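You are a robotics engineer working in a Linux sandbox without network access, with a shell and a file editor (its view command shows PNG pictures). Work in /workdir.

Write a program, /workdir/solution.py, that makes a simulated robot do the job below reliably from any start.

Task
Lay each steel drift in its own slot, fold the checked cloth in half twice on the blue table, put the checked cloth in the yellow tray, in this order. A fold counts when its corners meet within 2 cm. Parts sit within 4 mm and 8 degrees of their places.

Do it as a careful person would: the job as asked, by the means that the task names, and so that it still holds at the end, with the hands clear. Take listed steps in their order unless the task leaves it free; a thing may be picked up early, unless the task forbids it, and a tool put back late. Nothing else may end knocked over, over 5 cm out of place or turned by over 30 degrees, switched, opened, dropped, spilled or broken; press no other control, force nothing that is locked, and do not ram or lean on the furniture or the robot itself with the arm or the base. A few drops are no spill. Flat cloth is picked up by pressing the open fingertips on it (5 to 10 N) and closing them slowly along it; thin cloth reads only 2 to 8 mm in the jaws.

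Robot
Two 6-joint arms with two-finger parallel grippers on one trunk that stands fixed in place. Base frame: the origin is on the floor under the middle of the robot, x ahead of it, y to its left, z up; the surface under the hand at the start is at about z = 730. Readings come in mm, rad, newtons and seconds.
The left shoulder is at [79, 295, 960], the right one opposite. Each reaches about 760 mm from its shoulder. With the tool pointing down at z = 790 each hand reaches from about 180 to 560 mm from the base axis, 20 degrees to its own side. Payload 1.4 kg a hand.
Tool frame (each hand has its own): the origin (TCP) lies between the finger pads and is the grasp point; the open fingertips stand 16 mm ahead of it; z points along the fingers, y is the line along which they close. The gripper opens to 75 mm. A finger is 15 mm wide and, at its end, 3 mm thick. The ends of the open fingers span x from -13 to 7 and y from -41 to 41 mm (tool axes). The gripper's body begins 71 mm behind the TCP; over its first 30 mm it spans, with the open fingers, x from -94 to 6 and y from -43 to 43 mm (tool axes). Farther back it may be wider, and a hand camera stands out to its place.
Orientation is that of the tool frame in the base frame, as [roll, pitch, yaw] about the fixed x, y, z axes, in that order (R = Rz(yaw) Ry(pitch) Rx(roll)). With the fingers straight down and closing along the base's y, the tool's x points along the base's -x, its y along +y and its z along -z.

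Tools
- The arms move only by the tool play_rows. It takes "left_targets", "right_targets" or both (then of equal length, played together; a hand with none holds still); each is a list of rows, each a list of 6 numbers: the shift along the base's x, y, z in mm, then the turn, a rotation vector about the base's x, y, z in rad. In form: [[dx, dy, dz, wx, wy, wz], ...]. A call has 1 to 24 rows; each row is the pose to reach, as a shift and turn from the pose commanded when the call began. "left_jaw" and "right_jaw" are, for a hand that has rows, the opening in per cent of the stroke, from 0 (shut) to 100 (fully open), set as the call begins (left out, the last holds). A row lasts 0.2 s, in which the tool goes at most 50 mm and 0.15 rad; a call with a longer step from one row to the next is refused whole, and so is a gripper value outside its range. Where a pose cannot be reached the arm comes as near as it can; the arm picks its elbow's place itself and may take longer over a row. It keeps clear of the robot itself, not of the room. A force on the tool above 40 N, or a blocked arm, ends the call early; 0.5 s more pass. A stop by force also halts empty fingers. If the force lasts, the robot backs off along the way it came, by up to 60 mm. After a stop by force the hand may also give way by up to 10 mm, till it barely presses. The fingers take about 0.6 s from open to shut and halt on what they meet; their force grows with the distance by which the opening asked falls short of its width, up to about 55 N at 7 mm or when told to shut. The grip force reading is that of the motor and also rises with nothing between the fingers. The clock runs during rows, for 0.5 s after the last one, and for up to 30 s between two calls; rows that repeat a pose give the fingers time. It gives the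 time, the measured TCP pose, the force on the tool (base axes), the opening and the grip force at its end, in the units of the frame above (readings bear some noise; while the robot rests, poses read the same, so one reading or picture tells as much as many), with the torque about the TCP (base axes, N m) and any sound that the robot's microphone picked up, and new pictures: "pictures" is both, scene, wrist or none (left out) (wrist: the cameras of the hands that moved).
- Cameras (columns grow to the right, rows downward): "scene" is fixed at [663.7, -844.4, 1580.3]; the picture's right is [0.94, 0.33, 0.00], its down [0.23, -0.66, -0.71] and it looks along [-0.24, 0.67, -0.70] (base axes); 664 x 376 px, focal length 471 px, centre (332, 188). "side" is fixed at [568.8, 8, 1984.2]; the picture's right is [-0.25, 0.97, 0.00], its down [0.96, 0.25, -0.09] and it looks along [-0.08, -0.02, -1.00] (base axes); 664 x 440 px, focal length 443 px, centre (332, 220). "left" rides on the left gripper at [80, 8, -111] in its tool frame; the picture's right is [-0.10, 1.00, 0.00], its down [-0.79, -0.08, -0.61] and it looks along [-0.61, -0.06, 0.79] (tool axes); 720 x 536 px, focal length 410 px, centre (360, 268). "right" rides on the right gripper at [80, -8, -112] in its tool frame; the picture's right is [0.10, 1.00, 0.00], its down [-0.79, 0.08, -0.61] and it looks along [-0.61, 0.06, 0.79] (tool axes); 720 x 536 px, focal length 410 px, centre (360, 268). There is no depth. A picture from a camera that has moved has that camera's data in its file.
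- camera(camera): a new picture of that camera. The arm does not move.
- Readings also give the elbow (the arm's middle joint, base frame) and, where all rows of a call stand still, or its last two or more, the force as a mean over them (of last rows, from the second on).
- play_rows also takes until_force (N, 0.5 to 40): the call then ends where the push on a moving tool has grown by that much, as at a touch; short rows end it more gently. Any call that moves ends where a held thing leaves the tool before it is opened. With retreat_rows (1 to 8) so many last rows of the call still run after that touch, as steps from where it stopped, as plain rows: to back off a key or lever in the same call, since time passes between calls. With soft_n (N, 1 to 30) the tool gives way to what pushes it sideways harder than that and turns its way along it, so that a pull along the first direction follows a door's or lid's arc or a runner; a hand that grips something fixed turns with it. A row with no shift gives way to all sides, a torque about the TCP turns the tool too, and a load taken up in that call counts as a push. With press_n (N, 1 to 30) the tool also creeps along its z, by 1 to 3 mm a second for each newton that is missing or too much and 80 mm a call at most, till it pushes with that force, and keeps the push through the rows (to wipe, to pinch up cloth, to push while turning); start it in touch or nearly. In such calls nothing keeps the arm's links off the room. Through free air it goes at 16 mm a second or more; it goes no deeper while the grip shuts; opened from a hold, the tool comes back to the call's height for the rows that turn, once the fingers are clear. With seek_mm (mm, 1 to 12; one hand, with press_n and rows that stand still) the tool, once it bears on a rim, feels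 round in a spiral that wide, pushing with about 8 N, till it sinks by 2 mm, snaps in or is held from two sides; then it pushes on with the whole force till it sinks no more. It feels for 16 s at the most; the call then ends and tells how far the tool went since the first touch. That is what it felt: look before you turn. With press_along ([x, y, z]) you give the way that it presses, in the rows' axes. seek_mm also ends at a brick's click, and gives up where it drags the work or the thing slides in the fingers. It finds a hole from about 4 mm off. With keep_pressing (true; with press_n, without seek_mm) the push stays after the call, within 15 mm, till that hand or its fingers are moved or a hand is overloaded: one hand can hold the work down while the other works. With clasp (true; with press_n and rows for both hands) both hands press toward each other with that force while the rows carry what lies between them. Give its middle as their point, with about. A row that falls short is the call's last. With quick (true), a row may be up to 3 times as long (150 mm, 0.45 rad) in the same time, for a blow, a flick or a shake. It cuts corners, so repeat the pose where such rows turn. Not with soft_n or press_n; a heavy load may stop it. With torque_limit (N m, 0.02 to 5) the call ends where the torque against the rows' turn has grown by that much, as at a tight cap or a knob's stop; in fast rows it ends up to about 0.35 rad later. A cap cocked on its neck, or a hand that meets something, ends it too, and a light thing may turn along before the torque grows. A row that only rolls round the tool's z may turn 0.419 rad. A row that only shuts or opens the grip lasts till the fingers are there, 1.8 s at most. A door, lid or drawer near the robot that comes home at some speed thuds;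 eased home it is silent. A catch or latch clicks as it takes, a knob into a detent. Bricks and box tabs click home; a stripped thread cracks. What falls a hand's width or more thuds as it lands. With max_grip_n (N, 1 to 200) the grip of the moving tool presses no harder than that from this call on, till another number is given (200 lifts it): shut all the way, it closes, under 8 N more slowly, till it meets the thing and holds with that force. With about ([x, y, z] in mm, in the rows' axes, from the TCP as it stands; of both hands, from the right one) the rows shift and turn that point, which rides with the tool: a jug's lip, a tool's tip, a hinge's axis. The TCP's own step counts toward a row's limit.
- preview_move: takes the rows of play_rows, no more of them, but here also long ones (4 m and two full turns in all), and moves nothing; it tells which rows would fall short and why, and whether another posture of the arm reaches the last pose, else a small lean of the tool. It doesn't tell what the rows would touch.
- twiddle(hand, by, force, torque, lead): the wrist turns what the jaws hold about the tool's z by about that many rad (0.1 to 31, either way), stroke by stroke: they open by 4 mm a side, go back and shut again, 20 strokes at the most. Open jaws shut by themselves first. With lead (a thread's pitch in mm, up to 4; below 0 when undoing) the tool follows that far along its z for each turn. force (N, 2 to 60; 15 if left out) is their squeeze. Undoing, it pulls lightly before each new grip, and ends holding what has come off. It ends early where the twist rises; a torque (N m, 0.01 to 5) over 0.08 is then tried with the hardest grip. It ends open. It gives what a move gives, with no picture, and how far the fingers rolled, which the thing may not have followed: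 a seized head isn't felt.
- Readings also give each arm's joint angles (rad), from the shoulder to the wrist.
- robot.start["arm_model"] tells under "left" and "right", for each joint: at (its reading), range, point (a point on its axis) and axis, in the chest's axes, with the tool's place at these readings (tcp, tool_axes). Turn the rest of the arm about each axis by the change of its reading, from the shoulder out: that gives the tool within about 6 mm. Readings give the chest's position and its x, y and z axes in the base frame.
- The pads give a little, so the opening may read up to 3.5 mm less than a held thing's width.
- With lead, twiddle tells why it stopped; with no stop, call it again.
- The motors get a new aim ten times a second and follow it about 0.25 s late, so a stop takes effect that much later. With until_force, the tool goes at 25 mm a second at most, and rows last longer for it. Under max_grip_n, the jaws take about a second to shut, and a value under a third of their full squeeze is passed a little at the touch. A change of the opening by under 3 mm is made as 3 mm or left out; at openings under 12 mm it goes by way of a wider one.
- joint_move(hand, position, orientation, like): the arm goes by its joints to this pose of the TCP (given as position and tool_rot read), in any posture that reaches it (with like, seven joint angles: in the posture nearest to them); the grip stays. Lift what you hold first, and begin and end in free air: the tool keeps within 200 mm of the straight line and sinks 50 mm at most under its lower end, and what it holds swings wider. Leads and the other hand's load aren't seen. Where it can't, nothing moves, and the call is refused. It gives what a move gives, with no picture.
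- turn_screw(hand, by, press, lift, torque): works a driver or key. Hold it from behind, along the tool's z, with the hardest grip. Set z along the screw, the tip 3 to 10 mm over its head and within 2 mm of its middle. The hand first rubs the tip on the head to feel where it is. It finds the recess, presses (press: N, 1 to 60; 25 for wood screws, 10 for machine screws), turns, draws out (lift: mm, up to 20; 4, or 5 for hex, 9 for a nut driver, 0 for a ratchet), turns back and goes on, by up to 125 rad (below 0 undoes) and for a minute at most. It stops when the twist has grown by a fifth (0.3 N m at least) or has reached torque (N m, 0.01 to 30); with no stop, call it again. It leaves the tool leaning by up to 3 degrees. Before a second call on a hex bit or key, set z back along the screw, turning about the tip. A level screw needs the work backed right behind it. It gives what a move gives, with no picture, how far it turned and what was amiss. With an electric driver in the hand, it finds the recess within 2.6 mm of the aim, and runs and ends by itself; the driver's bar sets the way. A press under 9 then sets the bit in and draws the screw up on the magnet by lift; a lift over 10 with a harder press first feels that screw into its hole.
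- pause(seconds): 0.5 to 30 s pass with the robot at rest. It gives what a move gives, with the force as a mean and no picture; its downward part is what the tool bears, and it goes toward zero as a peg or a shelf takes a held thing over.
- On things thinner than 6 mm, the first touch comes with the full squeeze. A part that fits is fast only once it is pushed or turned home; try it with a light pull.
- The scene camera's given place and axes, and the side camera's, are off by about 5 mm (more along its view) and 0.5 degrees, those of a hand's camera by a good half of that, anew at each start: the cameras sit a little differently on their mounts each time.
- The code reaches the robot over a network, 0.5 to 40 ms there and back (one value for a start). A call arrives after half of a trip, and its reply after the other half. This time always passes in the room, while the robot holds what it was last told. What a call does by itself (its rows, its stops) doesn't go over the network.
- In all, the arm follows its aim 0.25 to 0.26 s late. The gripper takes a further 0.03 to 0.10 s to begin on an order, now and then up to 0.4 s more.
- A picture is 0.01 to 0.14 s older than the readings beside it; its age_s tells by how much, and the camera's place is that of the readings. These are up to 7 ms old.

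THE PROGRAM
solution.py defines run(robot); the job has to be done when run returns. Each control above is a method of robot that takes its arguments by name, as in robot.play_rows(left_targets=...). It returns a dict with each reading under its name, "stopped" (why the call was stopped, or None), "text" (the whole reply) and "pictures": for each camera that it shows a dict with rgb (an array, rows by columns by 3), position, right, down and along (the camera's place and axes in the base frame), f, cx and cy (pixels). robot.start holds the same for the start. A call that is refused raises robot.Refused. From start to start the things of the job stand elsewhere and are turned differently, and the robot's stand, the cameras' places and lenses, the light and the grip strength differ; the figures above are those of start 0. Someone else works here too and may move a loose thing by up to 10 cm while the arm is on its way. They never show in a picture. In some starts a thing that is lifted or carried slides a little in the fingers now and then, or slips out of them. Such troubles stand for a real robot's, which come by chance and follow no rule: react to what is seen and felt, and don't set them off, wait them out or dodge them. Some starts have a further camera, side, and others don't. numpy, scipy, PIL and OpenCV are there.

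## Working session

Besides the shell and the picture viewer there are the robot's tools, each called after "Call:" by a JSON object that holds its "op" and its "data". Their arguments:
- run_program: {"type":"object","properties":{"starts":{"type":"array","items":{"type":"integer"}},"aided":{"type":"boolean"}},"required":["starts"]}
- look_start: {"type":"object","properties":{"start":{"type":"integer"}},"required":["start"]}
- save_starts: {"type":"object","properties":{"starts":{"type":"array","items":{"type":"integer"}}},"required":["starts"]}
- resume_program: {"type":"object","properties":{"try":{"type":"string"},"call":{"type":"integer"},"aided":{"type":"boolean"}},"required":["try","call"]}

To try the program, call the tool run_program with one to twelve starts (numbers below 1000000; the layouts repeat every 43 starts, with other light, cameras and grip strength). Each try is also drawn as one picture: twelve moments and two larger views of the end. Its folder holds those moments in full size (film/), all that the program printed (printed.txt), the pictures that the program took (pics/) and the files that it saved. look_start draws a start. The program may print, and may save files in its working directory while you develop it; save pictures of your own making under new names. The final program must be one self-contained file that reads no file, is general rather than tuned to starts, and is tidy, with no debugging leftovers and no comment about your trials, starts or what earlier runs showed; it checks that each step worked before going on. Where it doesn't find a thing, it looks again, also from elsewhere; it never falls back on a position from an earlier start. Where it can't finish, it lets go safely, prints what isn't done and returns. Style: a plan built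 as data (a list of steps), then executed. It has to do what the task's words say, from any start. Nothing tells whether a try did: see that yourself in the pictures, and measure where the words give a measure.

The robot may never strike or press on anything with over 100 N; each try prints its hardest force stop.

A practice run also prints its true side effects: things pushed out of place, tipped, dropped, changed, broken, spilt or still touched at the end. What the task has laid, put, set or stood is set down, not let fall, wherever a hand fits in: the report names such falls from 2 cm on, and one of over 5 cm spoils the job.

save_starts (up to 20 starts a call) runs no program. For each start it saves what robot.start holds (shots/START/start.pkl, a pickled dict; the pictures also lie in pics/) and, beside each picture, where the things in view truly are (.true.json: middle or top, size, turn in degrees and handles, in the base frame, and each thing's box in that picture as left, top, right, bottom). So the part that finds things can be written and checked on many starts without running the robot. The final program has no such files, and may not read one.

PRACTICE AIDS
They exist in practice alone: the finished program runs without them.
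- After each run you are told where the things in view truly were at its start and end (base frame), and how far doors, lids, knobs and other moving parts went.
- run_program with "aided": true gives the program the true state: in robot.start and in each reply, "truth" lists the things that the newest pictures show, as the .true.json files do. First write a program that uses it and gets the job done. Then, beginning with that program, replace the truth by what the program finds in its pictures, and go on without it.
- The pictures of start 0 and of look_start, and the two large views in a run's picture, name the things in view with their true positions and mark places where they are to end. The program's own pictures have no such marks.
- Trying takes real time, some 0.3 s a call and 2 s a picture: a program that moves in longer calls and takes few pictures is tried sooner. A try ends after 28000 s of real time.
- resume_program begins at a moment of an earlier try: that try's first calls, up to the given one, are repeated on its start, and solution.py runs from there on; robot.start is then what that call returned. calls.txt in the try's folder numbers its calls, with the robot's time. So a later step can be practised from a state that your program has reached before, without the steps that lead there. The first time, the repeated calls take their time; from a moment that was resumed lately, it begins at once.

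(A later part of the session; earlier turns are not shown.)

```bash
cd /workdir; ls; ls src dev | head -150; wc -l src/*.py; cat src/65_fold.py
```

```text
__pycache__
dev
mk.sh
pics
runs
shots
solution.py
src
start0
dev:
a.txt
b.txt
base.py
c.txt
ds.py
e1.py
e10.py
e11.py
e12.py
e13.py
e14.py
e15.py
e16.py
e17.py
e18.py
e19.py
e2.py
e20.py
e21.py
e22.py
e23.py
e24.py
e25.py
e26.py
e27.py
e28.py
e3.py
e4.py
e5.py
e6.py
e7.py
e8.py
e9.py
edge.py
fake.py
fr.py
kin.py
lay.py
ld.py
lm.py
m1.png
m2.png
mm.py
mont.py
old_cloth_v2.py
old_fold_turned.py
old_fold_v2.py
old_fold_v3.py
rec.py
reg.py
replay.py
sim
summ.py
summ.txt
summ2.py
t1.py
t10.py
t11.py
t12.py
t13.py
t14.py
t15.py
t16.py
t17.py
t18.py
t19.py
t2.py
t20.py
t21.py
t22.py
t23.py
t24.py
t25.py
t26.py
t27.py
t28.py
t29.py
t3.py
t30.py
t31.py
t32.py
t33.py
t34.py
t35.py
t36.py
t4.py
t40.py
t41.py
t42.py
t5.py
t50.py
t51.py
t52.py
t6.py
t7.py
t8.py
t9.py
tc.py
tickets
vis.py
zs.py
zz.py

src:
10_geom.py
20_table.py
30_arm.py
40_survey.py
50_board.py
55_drifts.py
60_cloth.py
65_fold.py
  230 src/10_geom.py
  124 src/20_table.py
  348 src/30_arm.py
   37 src/40_survey.py
  180 src/50_board.py
  311 src/55_drifts.py
   98 src/60_cloth.py
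  170 src/65_fold.py
 1498 total


# ---------------------------------------------------------------- folding

X = dict(bias=58, lean2=0.09, s1=34, s2=25, rl2=0.25, h2=16, W2=55)
INSET, SPAN = 22.0, 52.0
HANG = CLOTH - 34
SPREAD = [(-18, HANG + 8), (0, HANG - 10), (70, HANG - 84), (145, 125)]


class Track(namedtuple("Track", "start way")):
    """A line on the table, along which the fingers close."""

    def point(self, along, aside=0.0):
        return self.start + along * toward(self.way) + aside * toward(self.way + np.pi / 2)

    def moved(self, along, aside=0.0, turn=0.0):
        return Track(self.point(along, aside), self.way + turn)

    def hand(self, arm, along, height, lean=0.0, tilt=0.0):
        """The pose with the fingertips over this point, swung along the track by lean and across it by tilt."""
        yaw = wrap(self.way + np.pi / 2 + 0.6 * arm.side, np.pi) - 0.6 * arm.side
        R = rot(at(toward(self.way - np.pi / 2), 0) * lean) @ hand_pose(UP, yaw, tilt).R
        return Pose(at(self.point(along), TABLE + height) - R @ TIP, R)


def side_track(patch, turn, aside=0.0):
    """The track that enters a patch at the middle of a side, heading this many quarter turns left of its yaw."""
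    return Track(patch.centre, patch.yaw + turn * np.pi / 2).moved(-patch.size[turn % 2] / 2, aside)


class Laundry:
    """The cloth and the tray."""

    def __init__(self, rig, board):
        self.rig, self.table = rig, rig.table
        self.tray = None

    def views(self, *looks):
        """The scene, and a look by each of these arms at its spot."""
        rig, views = self.rig, []
        for arm, spot in looks:
            views.append(rig.look_at(arm, at(spot, TABLE), FAR_FOCUS))
            rig.park(arm)
        rig.park(*rig.arms)
        scene = rig.scene()
        self.table.add(scene)
        return [scene] + [view for view in views if view]

    def find(self, close=True):
        rough = patch_of(cloth_mask(self.table, *self.views()))
        if not close:
            return rough
        spots = plan_points(rough, [[0, 0.4 * rough.size[1]], [0, -0.4 * rough.size[1]]])
        cloth = patch_of(cloth_mask(self.table, *self.views(*zip(self.rig.arms, spots))))
        dbg('cloth', *rough, '|', *cloth)
        return cloth

    def find_tray(self):
        rough = patch_of(tray_mask(self.table, *self.views()))
        self.tray = patch_of(tray_mask(self.table, *self.views((self.rig.right, rough.centre))))
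        dbg('tray', *rough, '|', *self.tray)

    def poses(self, tracks, along, height, lean=0.0, free=True):
        """Each hand on its track; if free, leaning and tilting as little more as its reach asks."""
        changes = itertools.product((0, 0.1, -0.1, 0.2, -0.2, 0.35, -0.35, 0.5), (0, 0.1, 0.2, 0.35, 0.5, -0.15))
        changes = sorted(changes, key=norm)[:None if free else 1]
        poses = {}
        for arm, track in tracks.items():
            choices = (track.hand(arm, along, height, lean + more, tilt) for more, tilt in changes)
            poses[arm] = next((pose for pose in choices if self.rig.reaches(arm, pose, bend=0.4)), None)
            if poses[arm] is None:
                raise Trouble(f"the cloth is out of the {arm.name} arm's reach")
        return poses

    def go(self, tracks, *rows, pace=15, **options):
        stops = [self.poses(tracks, *row) for row in rows]
        return self.rig.move({arm: [stop[arm] for stop in stops] for arm in tracks}, pace=pace, **options)

    def corner(self, view, track, side, inset, depth=75):
        """The track moved so as to enter square to the hem, inset from the corner that a picture shows
        on its left (side 1) or right; None if it shows no such corner."""
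        cloth, _, shown = cloth_marks(self.table, view, TABLE + 2)
        votes = (shown * (2.0 * cloth - 1)).astype(np.float32)
        along, aside = np.meshgrid(np.arange(depth, -50, -1.0), np.arange(-110, 50.0), indexing="ij")
        fits = []
        for turn in np.arange(-0.3, 0.31, 0.015):
            frame = track.moved(0, side * inset, turn)
            grid = sample(votes, cell_of(frame.point(along[..., None], side * aside[..., None])))
            errors = np.maximum(grid, 0).sum() - grid.cumsum(0).cumsum(1)
            best = np.unravel_index(errors.argmin(), errors.shape)
            margin = min(errors[(abs(offset - offset[best]) > 6)].min() for offset in (along, aside)) - errors[best]
            fits.append((errors[best], margin, frame.moved(along[best] - 0.5, side * (aside[best] + 0.5 - inset))))
        errors, margin, found = min(fits, key=lambda fit: fit[0])
        dbg('corner', errors, margin, found.start - track.start, found.way - track.way)
        return found

    def hover(self, tracks, along, lean):
        """Open the hands above their tracks. Returns their pictures."""
        views = {}
        for arm, pose in self.poses(tracks, along, 70, lean).items():
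            self.rig.travel(arm, pose, jaw=SPAN, max_grip_n=200)
            views[arm] = self.rig.look(arm)
        return views

    def scoop(self, tracks, lean):
        """Take the hem where each track starts: one finger scrapes along the table while the other draws the cloth up.
        Returns the tracks, starting at the closed fingers."""
        rig, arms, middle, height = self.rig, list(tracks), SPAN / 2 - 8, 1 + SPAN / 2 * lean
        goals, above = (self.poses(tracks, middle, height + rise, lean) for rise in (0, 12))
        self.go(tracks, (middle, height + 30, lean), (middle, height + 12, lean), pace=20, hold=1)
        rig.settle(above, 1.5, 2)
        rig.press(goals, -9 * UP, rows=5)
        rig.stay(arms, 12, jaw=0, max_grip_n=7, pictures='wrist')
        j = [arm.opening for arm in arms]
        rig.press({arm: Pose(at(arm.pose.p, goal.p[2]), goal.R) for arm, goal in goals.items()}, -UP)
        rig.stay(arms, 3)
        rig.stay(arms, 3, jaw=0, max_grip_n=60, pictures='wrist')
        held = {arm: Track(arm.pose(TIP)[:2], track.way) for arm, track in tracks.items()}
        self.go(held, (4, 25, lean), pace=12)
        dbg('T scoop', *j, 'jaws', *[arm.opening for arm in arms], 'at', *[(held[a].start - t.start) @ toward(t.way) for a, t in tracks.items()])
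        return held

    def release(self, tracks, along, height, lean, opening):
        self.rig.settle(self.poses(tracks, along, height, lean), 1.5, 2)
        truth('landed', self.rig)
        self.rig.stay(list(tracks), 5, jaw=opening)
        self.go(tracks, (along - 12, height + 22, lean), (along - 15, height + 80, lean), pace=12)

    def first_fold(self):
        rig = self.rig
        cloth = self.find(False)
        tracks = {arm: side_track(cloth, 0, arm.side * (CLOTH / 2 - INSET)) for arm in rig.arms}
        views = self.hover(tracks, 0, 0.02)
        seen = {arm: Track(self.corner(views[arm], track, arm.side, INSET).start, track.way) for arm, track in tracks.items()}
        dbg('near', *[seen[a].start - tracks[a].start for a in rig.arms], norm(seen[rig.left].start - seen[rig.right].start))
        held = self.scoop(seen, 0.02)
        half = norm(held[rig.left].start - held[rig.right].start) / 2 + 2
        self.go(held, (25, 90), (35, 230), pace=20)
        bed = {arm: Track(np.array([self.table.near_corner[0] + 45, 110 + arm.side * half]), 0.0) for arm in rig.arms}
        self.go(bed, (SPREAD[0][0], HANG + 25), SPREAD[0], hold=5)
        truth('hang', rig)
        self.go(bed, *SPREAD[1:], (125, 108, 0.1), (105, 88, 0.2), hold=1)
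        truth('spread', rig)
        seen = {arm: self.corner(rig.snap(arm), track, arm.side, INSET, 60) for arm, track in bed.items()}
        dbg('bottom', *[seen[a].start - bed[a].start for a in rig.arms], norm(seen[rig.left].start - seen[rig.right].start), 2 * half)
        left, right = (seen[arm].start for arm in rig.arms)
        hem = Track((left + right) / 2, heading(left - right) - np.pi / 2)
        bed = {arm: hem.moved(0, arm.side * half) for arm in rig.arms}
        self.go(bed, (X['s1'] + 30, 55, 0.2), (X['s1'] + 5, 25, 0.2), (X['s1'], 16, 0.2), pace=12, hold=1)
        self.release(bed, X['s1'], 16, 0.2, 55)

    def second_fold(self):
        rig, arm = self.rig, self.rig.left
        strip = self.find(False)
        track = side_track(strip, -1, X['bias'] - strip.size[0] / 2)
        seen = self.corner(self.hover({arm: track}, 0, X['lean2'])[arm], track, -1, X['bias'])._replace(way=track.way)
        dbg('end', seen.start - track.start)
        held = self.scoop({arm: seen}, X['lean2'])
        bed = seen.moved(CLOTH, 0, np.pi)
        lean = X['rl2']
        self.go({arm: bed}, (255, 70), (185, 115), (125, 105, lean / 2), (90, 80, lean), hold=1)
        truth('over', rig)
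        seen = self.corner(rig.snap(arm), bed, 1, X['bias'], 45)._replace(way=bed.way)
        dbg('other end', seen.start - bed.start)
        self.go({arm: seen}, (X['s2'] + 30, 55, lean), (X['s2'] + 5, 25, lean), (X['s2'], X['h2'], lean), pace=12, hold=1)
        self.release({arm: seen}, X['s2'], X['h2'], lean, X['W2'])

    def put_away(self):
        pass
```

```bash
cd /workdir; cat src/30_arm.py; cat dev/rec.py; cat dev/e24.py; cat dev/e25.py
```

```text
# ---------------------------------------------------------------- the arms

STROKE = 75.0
TIP = np.array([0.0, 0.0, 16.0])
FINGER = np.array([[-49.3, 1.89, -34.87], [-5.2, -0.4, 15.4], [5.42, 0.43, 15.76], [6.21, 2.39, 15.83],
                   [6.49, 7.14, -11.96], [7.23, 23.52, -52.97], [4.9, 23.6, -61.3]])
HAND = np.array([[x, y, z] for y in (-1, 1) for x, y, z in (
    (0, 42 * y, 16), (5, 55 * y, -58), (-94, 46 * y, -71), (-94, 46 * y, -110), (100, 32 * y, -100),
    (100, 32 * y, -135), (-85, 38 * y, -200), (-5, 38 * y, -200))])
JOINTS = [0, 1, 3, 4, 5, 6]
JOINT_PLAY = np.array([0.003, 0.011, 0.006, 0.004, 0.004, 0.004])
JOINT_STIFFNESS = np.array([75.0, 75.0, 75.0, 15.0, 15.0, 15.0]) * 1000


def hand_pose(p, yaw=0.0, tilt=0.0):
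    """Fingers down, closing across the heading yaw, their tips swung along it by tilt."""
    return Pose(p, rot(UP * yaw) @ rot([0, -tilt, 0]) @ np.diag([-1.0, 1.0, -1.0]))


def tips_at(p, yaw=0.0, tilt=0.0):
    pose = hand_pose(p, yaw, tilt)
    return pose.shifted(-pose.R @ TIP)


def finger(side, opening):
    return (FINGER + [0, opening / 2, 0]) * [1, side, 1]


def cross_matrix(v):
    return np.array([[0, -v[2], v[1]], [v[2], 0, -v[0]], [-v[1], v[0], 0]])


class Arm:
    """One arm. Its poses are true ones, in the table's frame: the readings are corrected
    by a model of the joints' errors that is learnt from the hand camera's pictures."""

    def __init__(self, name, start):
        self.name, self.side = name, 1 if name == "left" else -1
        model = start["arm_model"][name]
        chest = Pose(start["chest position"], np.array(start["chest axes"]).T)
        self.rest, self.limits = np.array(model["at"])[JOINTS], np.array(model["range"])[JOINTS].T
        self.points, self.axes = chest(model["point"])[JOINTS], unit(np.array(model["axis"])[JOINTS] @ chest.R.T)
        u, _, vt = np.linalg.svd(np.array(model["tool_axes"]).T)
        self.tool = chest * Pose(model["tcp"], u @ vt)
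        self.fixes, self.finger_fits, self.load = [], [], 0.0
        self.learn()
        self.take(start)
        self.aim = self.read
        self.drawn_mount = self.mount = self.read.inv() * View(start["pictures"][name]).pose

    def take(self, reply):
        self.read = Pose(reply[self.name + "_position"],
                         Rotation.from_euler("xyz", reply[self.name + "_tool_rot"]).as_matrix())
        self.q = self.solve(self.read, np.array(reply[self.name + "_joint angles"])[JOINTS])[0]
        self.opening = reply[self.name + "_gripper_width"]
        self.force = np.array(reply[self.name + "_ft_force"])

    def forward(self, q):
        """The tool's pose as it would be read, and its Jacobian."""
        link, points, axes = Pose(np.zeros(3), np.eye(3)), [], []
        for point, axis, angle in zip(self.points, self.axes, q - self.rest):
            points.append(link(point))
            axes.append(link.R @ axis)
            turn = rot(axis * angle)
            link = link * Pose(point - turn @ point, turn)
        tool = link * self.tool
        return tool, np.vstack([np.cross(axes, tool.p - points).T, np.transpose(axes)])

    def solve(self, pose, q, correct=False):
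        scale = np.array([1, 1, 1, 200, 200, 200])
        for _ in range(25):
            tool, jac = self.forward(q)
            miss = (tool.moved(self.error(q)) if correct else tool).step_to(pose) * scale
            if norm(miss) < 0.03:
                break
            jac = jac * scale[:, None]
            step = np.linalg.solve(jac.T @ jac + 30 * np.eye(6), jac.T @ miss)
            q = q + step * min(1, 0.5 / abs(step).max())
            q[2] = max(q[2], 0.1)
        return q, norm(miss)

    def joints_for(self, pose, bend=0.3):
        """Joint readings that truly give this pose, or None if it is out of reach."""
        swing = heading(pose.p - self.points[0])
        twist = wrap(swing - heading(pose.R[:, 1]) + np.pi / 2)
        guess = np.array([-self.side * swing, 0.7, 1.3, 1.1, np.pi / 2, -self.side * twist])
        q, miss = self.solve(pose, guess, True)
        inside = (q > self.limits[0] + 0.05).all() and (q < self.limits[1] - 0.05).all()
        return q if miss < 1 and inside and q[2] > bend and self.clear_of_body(self.forward(q)[0]) else None

    def clear_of_body(self, read):
        """Whether camera and gripper keep off the arm's own foot and the beam that it stands on."""
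        camera = [80, 8 * self.side, -111]
        x, y, z = read([camera] + [[0, across, back] for across in (-38, 38) for back in (10, -50, -110)]).T
        beam = np.hypot(np.maximum(x - 160, 0), np.maximum(abs(z - 815) - 20, 0))
        foot = np.hypot(x - self.points[0][0], y - self.points[0][1]) - 65 + np.maximum(z - 1000, 0)
        return min(beam.min(), foot.min()) > 34

    def bend(self, q, force):
        """How much farther the soft joints must be told to go for the tool to push with this force."""
        return self.forward(q)[1][:3].T @ (force + UP * self.load) / JOINT_STIFFNESS

    def error_terms(self, q):
        """Unit causes of error: those that hold everywhere, and those near this posture only."""
        tool, jac = self.forward(q)
        frame = np.eye(6)
        frame[:3, 3:] = -cross_matrix(tool.p - [500, 0, TABLE])
        growth = np.r_[tool.p - [500, 0, TABLE], 0, 0, 0][:, None]
        return np.hstack([0.04 * jac, 0.04 * jac * jac[2] / 500, frame * [12, 12, 3, 0.006, 0.006, 0.012],
                          0.01 * growth, np.kron(np.diag([2, 0.006]), tool.R)]), 0.003 * jac

    @staticmethod
    def nearness(a, b):
        return np.exp(-((a[:, None] - b[None]) ** 2).sum(2) / 0.6)

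    def learn(self):
        """Fit the errors to the pictures so far, as a Gaussian process."""
        fixes = self.fixes[:8] + self.fixes[8:][-24:]
        self.known = np.array([q for q, _, _ in fixes]).reshape(-1, 6)
        self.wide, self.near = np.zeros((0, 25)), np.zeros((0, 6))
        errors, noise = np.zeros((len(fixes), 6)), np.zeros((6 * len(fixes),) * 2)
        for i, (q, camera, covariance) in enumerate(fixes):
            wide, near = self.error_terms(q)
            self.wide, self.near = np.vstack([self.wide, wide]), np.vstack([self.near, near])
            tool = camera * self.mount.inv()
            errors[i] = self.forward(q)[0].step_to(tool)
            lever = np.eye(6)
            lever[:3, 3:] = -cross_matrix(tool.p - camera.p)
            noise[6 * i:6 * i + 6, 6 * i:6 * i + 6] = (4 * lever @ covariance @ lever.T
                                                       + np.diag([0.4] * 3 + [0.0015] * 3) ** 2)
        local = np.kron(self.nearness(self.known, self.known), np.ones((6, 6))) * (self.near @ self.near.T)
        self.weights = np.linalg.solve(self.wide @ self.wide.T + local + noise, errors.ravel())

    def error(self, q):
        wide, near = self.error_terms(q)
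        local = np.repeat(self.nearness(q[None], self.known)[0], 6) * self.weights
        return wide @ (self.wide.T @ self.weights) + near @ (self.near.T @ local)

    @property
    def pose(self):
        return self.read.moved(self.error(self.q))

    def view(self, picture):
        """This hand's picture, with the gripper marked as hidden."""
        view = View(picture).seen_from(self.mount)
        for side in (-1, 1):
            fill(view.hidden, view.project(np.vstack([finger(side, self.opening),
                                                      [[-45, side * (self.opening / 2 + 30), -62]]])))
        fill(view.hidden, view.project([[x, y, z] for x, z in ((7, -66), (-60, -37), (7, -100))
                                        for y in (-75, 75)]))
        view.hidden = cv2.dilate(view.hidden, disk(4))
        return view.seen_from(self.pose * self.mount)

    def find_mount(self, view):
        """Find how the camera sits on the hand, from the outline of the open fingers."""
        edges, polarity = [], []
        for side in (-1, 1):
            corners = finger(side, self.opening)
            for a, b, count in zip(corners, corners[1:], (4, 1, 1, 3, 4)):
                edges += list(pieces(a, b, norm(b - a) / count))
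                polarity += [-side] * count
        edges = np.array(edges)

        def mount(x):
            return self.drawn_mount * Pose(x[:3], rot(x[3:]))

        step, _, _, found = fit_edges(view, lambda x: (edges, np.array(polarity)),
                                      lambda x, e: view.seen_from(mount(x)).project(e),
                                      [2.5, 2.5, 6] + [0.005] * 3)
        if np.percentile(found, 25) > 0.4:
            self.finger_fits.append(step)
            self.mount = mount(np.median(self.finger_fits, axis=0))


class Rig:
    """The robot: moves its arms in true coordinates and takes located pictures."""

    def __init__(self, robot):
        self.robot = robot
        self.left, self.right = self.arms = [Arm(name, robot.start) for name in ("left", "right")]
        self.table, self.pictures = None, {}

    def play(self, paths, jaw=None, **options):
        """Play poses (as read) for each arm, leaving out any that it falls short of. Returns why it stopped, or None."""
        count = max(len(path) for path in paths.values())
        queue = [{arm: path[min(i, len(path) - 1)] for arm, path in paths.items()} for i in range(count)]
        while queue:
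            steps = {arm: arm.aim.step_to(pose) for arm, pose in queue[0].items()}
            longest = max(max(norm(step[:3]) / 48, norm(step[3:]) / 0.145) for step in steps.values())
            parts = int(longest / (3 if options.get("quick") else 1)) + 1
            rows = [{arm: arm.aim.moved(step * k / parts) for arm, step in steps.items()} for k in range(1, parts)]
            bridge = len(rows)
            rows = (rows + queue)[:24]
            call = {}
            for arm in paths:
                call[arm.name + "_targets"] = [arm.aim.step_to(row[arm]).tolist() for row in rows]
                arm.aim = rows[-1][arm]
                if jaw is not None:
                    call[arm.name + "_jaw"] = float(np.clip(100 * jaw / STROKE, 0, 100))
            reply = self.robot.play_rows(**call, **options)
            self.pictures = reply["pictures"]
            short = re.search(r"out of reach.*?row (\d+)", reply["text"])
            for arm in self.arms:
                arm.take(reply)
                if arm in paths and (reply["stopped"] or short):
                    arm.aim = arm.read
            if reply["stopped"]:
                return reply["stopped"]
            queue = queue[max((int(short[1]) if short else len(rows)) - bridge, 1):]
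        return None

    def move(self, goals, pace=35.0, hold=0, force=0.0, **options):
        """Take each arm through its list of true poses, all in step, at pace mm a row, pushing with force."""
        stops = {}
        for arm, poses in goals.items():
            joints = [arm.joints_for(pose, 0.15) for pose in poses]
            if any(q is None for q in joints):
                raise Trouble(f"a pose is out of the {arm.name} arm's reach")
            stops[arm] = [arm.solve(arm.aim, arm.q)[0]]
            lag = stops[arm][0] - arm.q - arm.bend(arm.q, force)
            for before, q in zip([arm.q] + joints, joints):
                way = np.sign(q - before)
                keep = (abs(q - before) < 0.0015) | ((abs(q - before) < 0.05) & (lag * way > JOINT_PLAY))
                lag = np.where(keep, lag, way * JOINT_PLAY)
                stops[arm].append(q + lag + arm.bend(q, force))
        paths = {arm: [] for arm in goals}
        for leg in range(len(stops[arm]) - 1):
            def between(arm, t):
                return arm.forward(stops[arm][leg] * (1 - t) + stops[arm][leg + 1] * t)[0]

            count = 1
            for arm in goals:
                poses = [between(arm, t) for t in np.linspace(0, 1, 5)]
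                steps = np.array([a.step_to(b) for a, b in zip(poses, poses[1:])])
                count = max(count, 4 * norm(steps[:, :3]).max() / pace, 4 * norm(steps[:, 3:]).max() / max(0.13, pace / 380))
            for arm in goals:
                paths[arm] += [between(arm, t) for t in np.linspace(0, 1, int(np.ceil(count)) + 1)[1:]]
        return self.play({arm: path + path[-1:] * hold for arm, path in paths.items()}, **options)

    def press(self, goals, force, rows=4, **options):
        """Push at these poses with this force: a vector, or one for each arm."""
        paths, forces = {}, force if isinstance(force, dict) else dict.fromkeys(goals, force)
        for arm, pose in goals.items():
            force = forces[arm]
            q = arm.joints_for(pose, 0.15)
            if q is None:
                raise Trouble(f"a pose is out of the {arm.name} arm's reach")
            friction = JOINT_PLAY * np.clip((arm.bend(q, force) - arm.bend(q, 0)) / 0.01, -1, 1)
            start, end = arm.solve(arm.aim, arm.q)[0], q + arm.bend(q, force) + friction
            paths[arm] = [arm.forward(start + (end - start) * t)[0] for t in np.arange(1, rows + 1) / rows]
        return self.play({arm: path + path[-1:] for arm, path in paths.items()}, **options)

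    def overhang(self, pose):
        """How far the hand at this pose is too near the far wall and the left one."""
        return np.maximum(pose(HAND)[:, :2].max(0) - self.table.far_corner + [22, 18], 0)

    def reaches(self, arm, *poses, bend=0.55):
        return all(not self.overhang(pose).any() and arm.joints_for(pose, bend) is not None for pose in poses)

    def way(self, arm, start, goal):
        """Poses from start to goal that keep the fingers near the straight line and the hand off the walls."""
        a, b = arm.solve(start, arm.q, True)[0], arm.joints_for(goal, 0.15)
        if b is None:
            raise Trouble(f"a pose is out of the {arm.name} arm's reach")
        poses = []
        for t in np.linspace(0, 1, int(max(norm(goal.p - start.p) / 60, abs(b - a).max() / 0.35)) + 2)[1:-1]:
            q = a + (b - a) * t
            swung = arm.forward(q)[0].moved(arm.error(q))
            straight = Pose(start.p + (goal.p - start.p) * t, swung.R)
            choices = [straight, Pose(at(swung.p, straight.p[2]), swung.R)]
            choices += [straight.shifted([out, 0, 0]) for out in (20, 40, 60, 90)]
            choices = [pose.shifted(-at(self.overhang(pose), 0)) for pose in choices]
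            poses += [pose for pose in choices if arm.joints_for(pose, 0.2) is not None][:1]
        return poses + [goal]

    def travel(self, arm, *stops, **options):
        poses = [arm.pose]
        for stop in stops:
            poses += self.way(arm, poses[-1], stop)
        return self.move({arm: poses[1:]}, **options)

    def settle(self, goals, within=1.0, tries=3):
        """Work against the joints' friction till each arm is at its goal."""
        for _ in range(tries):
            misses = {arm: arm.pose.step_to(goal) for arm, goal in goals.items()}
            off = {arm: [goals[arm]] for arm, miss in misses.items()
                   if norm(miss[:3]) > within or norm(miss[3:]) > 0.01 * within}
            if not off:
                return
            self.move(off, hold=1)

    def stay(self, arms, rows, **options):
        return self.play({arm: [arm.aim] * rows for arm in arms}, **options)

    def put_down(self, arm):
        """Lower whatever this hand holds till it rests, let go and rise."""
        if 1 < arm.opening < 25:
            depth = max(arm.pose(TIP)[2] - TABLE - 2, 1)
            self.play({arm: [arm.aim.shifted(-UP * down) for down in np.linspace(0, depth, int(depth / 10) + 2)[1:]]},
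                      until_force=12)
            arm.load = 0.0
            self.stay([arm], 4, jaw=35)
            self.play({arm: [arm.aim.shifted(UP * rise) for rise in (15, 35, 60)]})

    def park(self, *arms):
        self.move({arm: [hand_pose([250, arm.side * 340, 930])] for arm in arms})

    def scene(self):
        view = View(self.robot.camera(camera="scene")["pictures"]["scene"])
        return view.seen_from(self.table.eye) if self.table else view

    def snap(self, arm):
        self.stay([arm], 1, pictures="wrist")
        return arm.view(self.pictures[arm.name])

    def look(self, arm):
        """A picture of this hand's camera, located against the table where that shows."""
        view = self.snap(arm)
        if arm.opening > 70 and len(arm.finger_fits) < 5:
            arm.find_mount(view)
            view = arm.view(self.pictures[arm.name])
        return self.place(arm, arm.q, view)

    def look_at(self, arm, target, focus, yaws=(0.0, -0.5, 0.5, -1.0, 1.0)):
        """Look with the target at the point focus of the tool's frame. None if no such pose is in reach."""
        for tilts in ((0.1, 0.0, 0.2, -0.1), (0.3, -0.2, 0.4, -0.3, 0.5)):
            for yaw in yaws:
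                for tilt in tilts:
                    pose = hand_pose(target, yaw, tilt)
                    pose = pose.shifted(-pose.R @ focus)
                    if self.reaches(arm, pose):
                        self.travel(arm, pose, jaw=STROKE)
                        return self.look(arm)
        return None

    def place(self, arm, q, view):
        rough = len(arm.fixes) < 3
        fix = self.table.locate(view, [30] * 3 + [0.08] * 3 if rough else [6] * 3 + [0.02] * 3)
        if rough and fix and fix.agreement < 0.9:
            fix = self.table.locate(view.seen_from(fix.pose), [30] * 3 + [0.08] * 3)
        view.fix = fix if fix and fix.agreement > 0.82 else None
        if view.fix:
            arm.fixes.append((q, fix.pose, fix.covariance))
            arm.learn()
            view.pose = arm.forward(q)[0].moved(arm.error(q)) * arm.mount
        return view


import pickle, time
np.set_printoptions(suppress=True, precision=2, linewidth=200)
class Rec:
    def __init__(s, robot):
        s.r = robot; s.start = robot.start; s.Refused = robot.Refused; s.log = [('start', {}, robot.start)]; s.truth = {}; s.note(robot.start)
    def note(s, o):
        for t in o.get('truth') or []: s.truth[t['name']] = t
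        s.last = o
    def __getattr__(s, name):
        def f(**k):
            o = getattr(s.r, name)(**k); s.log.append((name, k, o)); s.note(o)
            if o.get('stopped'): print('  STOP', len(s.log) - 1, o['stopped'])
            if 'out of reach' in o['text']: print('  REACH', len(s.log) - 1)
            return o
        return f
    def save(s): pickle.dump(s.log, open('log.pkl', 'wb'))
    @property
    def n(s): return len(s.log) - 1
DEG = np.array([1, 1, 1, 57.3, 57.3, 57.3])
import os
def dump_rig(rig, name='rig.pkl'):
    def enc(o):
        if isinstance(o, Pose): return ('Pose', o.p, o.R)
        if isinstance(o, (list, tuple)): return [enc(x) for x in o]
        return o
    pickle.dump([{k: enc(v) for k, v in vars(o).items()} for o in rig.arms + [rig.table]], open(name, 'wb'))
def load_rig(R, path):
    def dec(o):
        if isinstance(o, tuple): return Pose(*o[1:])
        if isinstance(o, list): return [dec(x) for x in o]
        return o
    objs = [object.__new__(c) for c in (Arm, Arm, Table)]
    for o, d in zip(objs, pickle.load(open(path, 'rb'))): vars(o).update({k: dec(v) for k, v in d.items()})
    rig = object.__new__(Rig); rig.robot = R; rig.left, rig.right = rig.arms = objs[:2]; rig.table = objs[2]; rig.pictures = {}
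    return rig
def ticket(name):
    for i in range(1000):
        try: os.mkdir(f'/workdir/dev/tickets/{name}_{i}'); return i
        except FileExistsError: pass
def run(robot):
    R = Rec(robot)
    try: go(R)
    finally: R.save()
DBG = []
def dbg(*a):
    DBG.append(' '.join(str(np.round(x, 2) if isinstance(x, (float, np.floating)) else np.round(x, 1) if isinstance(x, np.ndarray) else x) for x in (REC[0].n if REC else 0,) + a))
    open('dbg.txt', 'a').write(DBG[-1] + '\n')
REC = []
def run(robot):
    R = Rec(robot); REC.append(R)
    try: go(R)
    finally: R.save()

def truth(tag, rig, pictures='both'):
    R = REC[0]
    if not R.truth: return
    rig.stay(rig.arms, 1, pictures=pictures); t = R.truth['checked cloth']; c = np.array(t['own_corners'])
    dbg('T', tag, ' '.join(','.join(str(int(v)) for v in p) for p in np.r_[c[:1] - [0, 0, 731], c[1:] - at(c[0], 731)]), 'top', t.get('top_z'), 'pairs', int(norm(c[0] - c[3])), int(norm(c[1] - c[2])), 'all', int(norm(c[:, None] - c).max()), 'jaws', *[a.opening for a in rig.arms])
def resume(R, run, name):
    rig = load_rig(R, f'/workdir/runs/{run}/{name}.pkl'); l = [l for l in open(f'/workdir/runs/{run}/dbg.txt') if ' board ' in l][0]
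    v = np.array(re.findall(r'[-\d.]+', l.split('board')[1]), float); R.truth.setdefault('x', 0)
    open('dbg.txt', 'a').write(l); return rig, Laundry(rig, flat_pose(v[:3], v[3]))
def corners(rig, N, t):
    rig.stay(rig.arms, 1, pictures='scene'); c = np.array(REC[0].truth['checked cloth']['own_corners']) - at(N, 731)
    return (c @ rot(UP * t)).round().astype(int)
def catch_up(rig, run, first, last):
    log = pickle.load(open(f'/workdir/runs/{run}/log.pkl', 'rb'))
    for n, k, o in log[first + 1:last + 1]:
        if n != 'play_rows': continue
        for a in rig.arms:
            a.take(o)
            if a.name + '_targets' in k: a.aim = a.read if o['stopped'] or 'out of reach' in o['text'] else a.aim.moved(np.array(k[a.name + '_targets'][-1]))

def which(R, pattern):
    import glob
    for d in sorted(glob.glob(f'/workdir/runs/{pattern}')):
        log = pickle.load(open(d + '/log.pkl', 'rb'))
        if any(abs(o.get('time_s', -9) - R.start['time_s']) < .3 and norm(np.subtract(o.get('right_position', 0), R.start['right_position'])) < .6 for _, _, o in log): return d.split('/')[-1]

def truth(tag, rig, pictures='both'):
    R = REC[0]
    if not R.truth: return
    rig.stay(rig.arms, 1, pictures=pictures); t = R.truth['checked cloth']; c = np.array(t['own_corners'])
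    rel = lambda v: ','.join(str(int(x)) for x in v); worst = int(norm(c[:, None] - c).max())
    if tag in ('fold1', 'hanging'): dbg('T', tag, 'L', rel(c[3] - c[0]), 'R', rel(c[2] - c[1]), 'top', int(t['top_z'] - 730), 'jaws', *[a.opening for a in rig.arms])
    elif tag in ('fold2', 'end'): dbg('T', tag, *[rel((c[i] - c[1])[:2]) for i in (2, 3, 0)], 'ALL', worst, 'top', int(t['top_z'] - 730))
    else: dbg('t', tag, *[rel(p - [0, 0, 731]) for p in c], 'jaws', *[a.opening for a in rig.arms])
def cloth_job(rig, C, first=0, last=3):
    import traceback
    try:
        for i, (step, tag) in list(enumerate(((C.first_fold, 'fold1'), (C.second_fold, 'fold2'), (C.put_away, 'end'))))[first:last]:
            step(); rig.park(*rig.arms); truth(tag, rig); dump_rig(rig, f'rig{i + 3}.pkl')
    except Exception as e: dbg('T', 'FAILED', repr(e)); open('dbg.txt', 'a').write(traceback.format_exc())
    print(*[l for l in DBG if ' T ' in l], sep='\n')
def go(R):
    rig = Rig(R); calibrate(rig); dump_rig(rig); B = Workbench(rig); B.find_board(); dbg('board', B.board.p, B.board.yaw)
    try:
        for insist in (False, True):
            for d in DRIFTS[::-1]: B.lay(d, insist)
    except Trouble as e: dbg('T', 'FAILED', e)
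    rig.park(*rig.arms); dump_rig(rig, 'rig2.pkl'); dbg('done')
    cloth_job(rig, Laundry(rig, B.board), 0, 2)
def go(R):
    run = which(R, '025_start*'); rig, C = resume(R, run, 'rig2'); cloth_job(rig, C)
```

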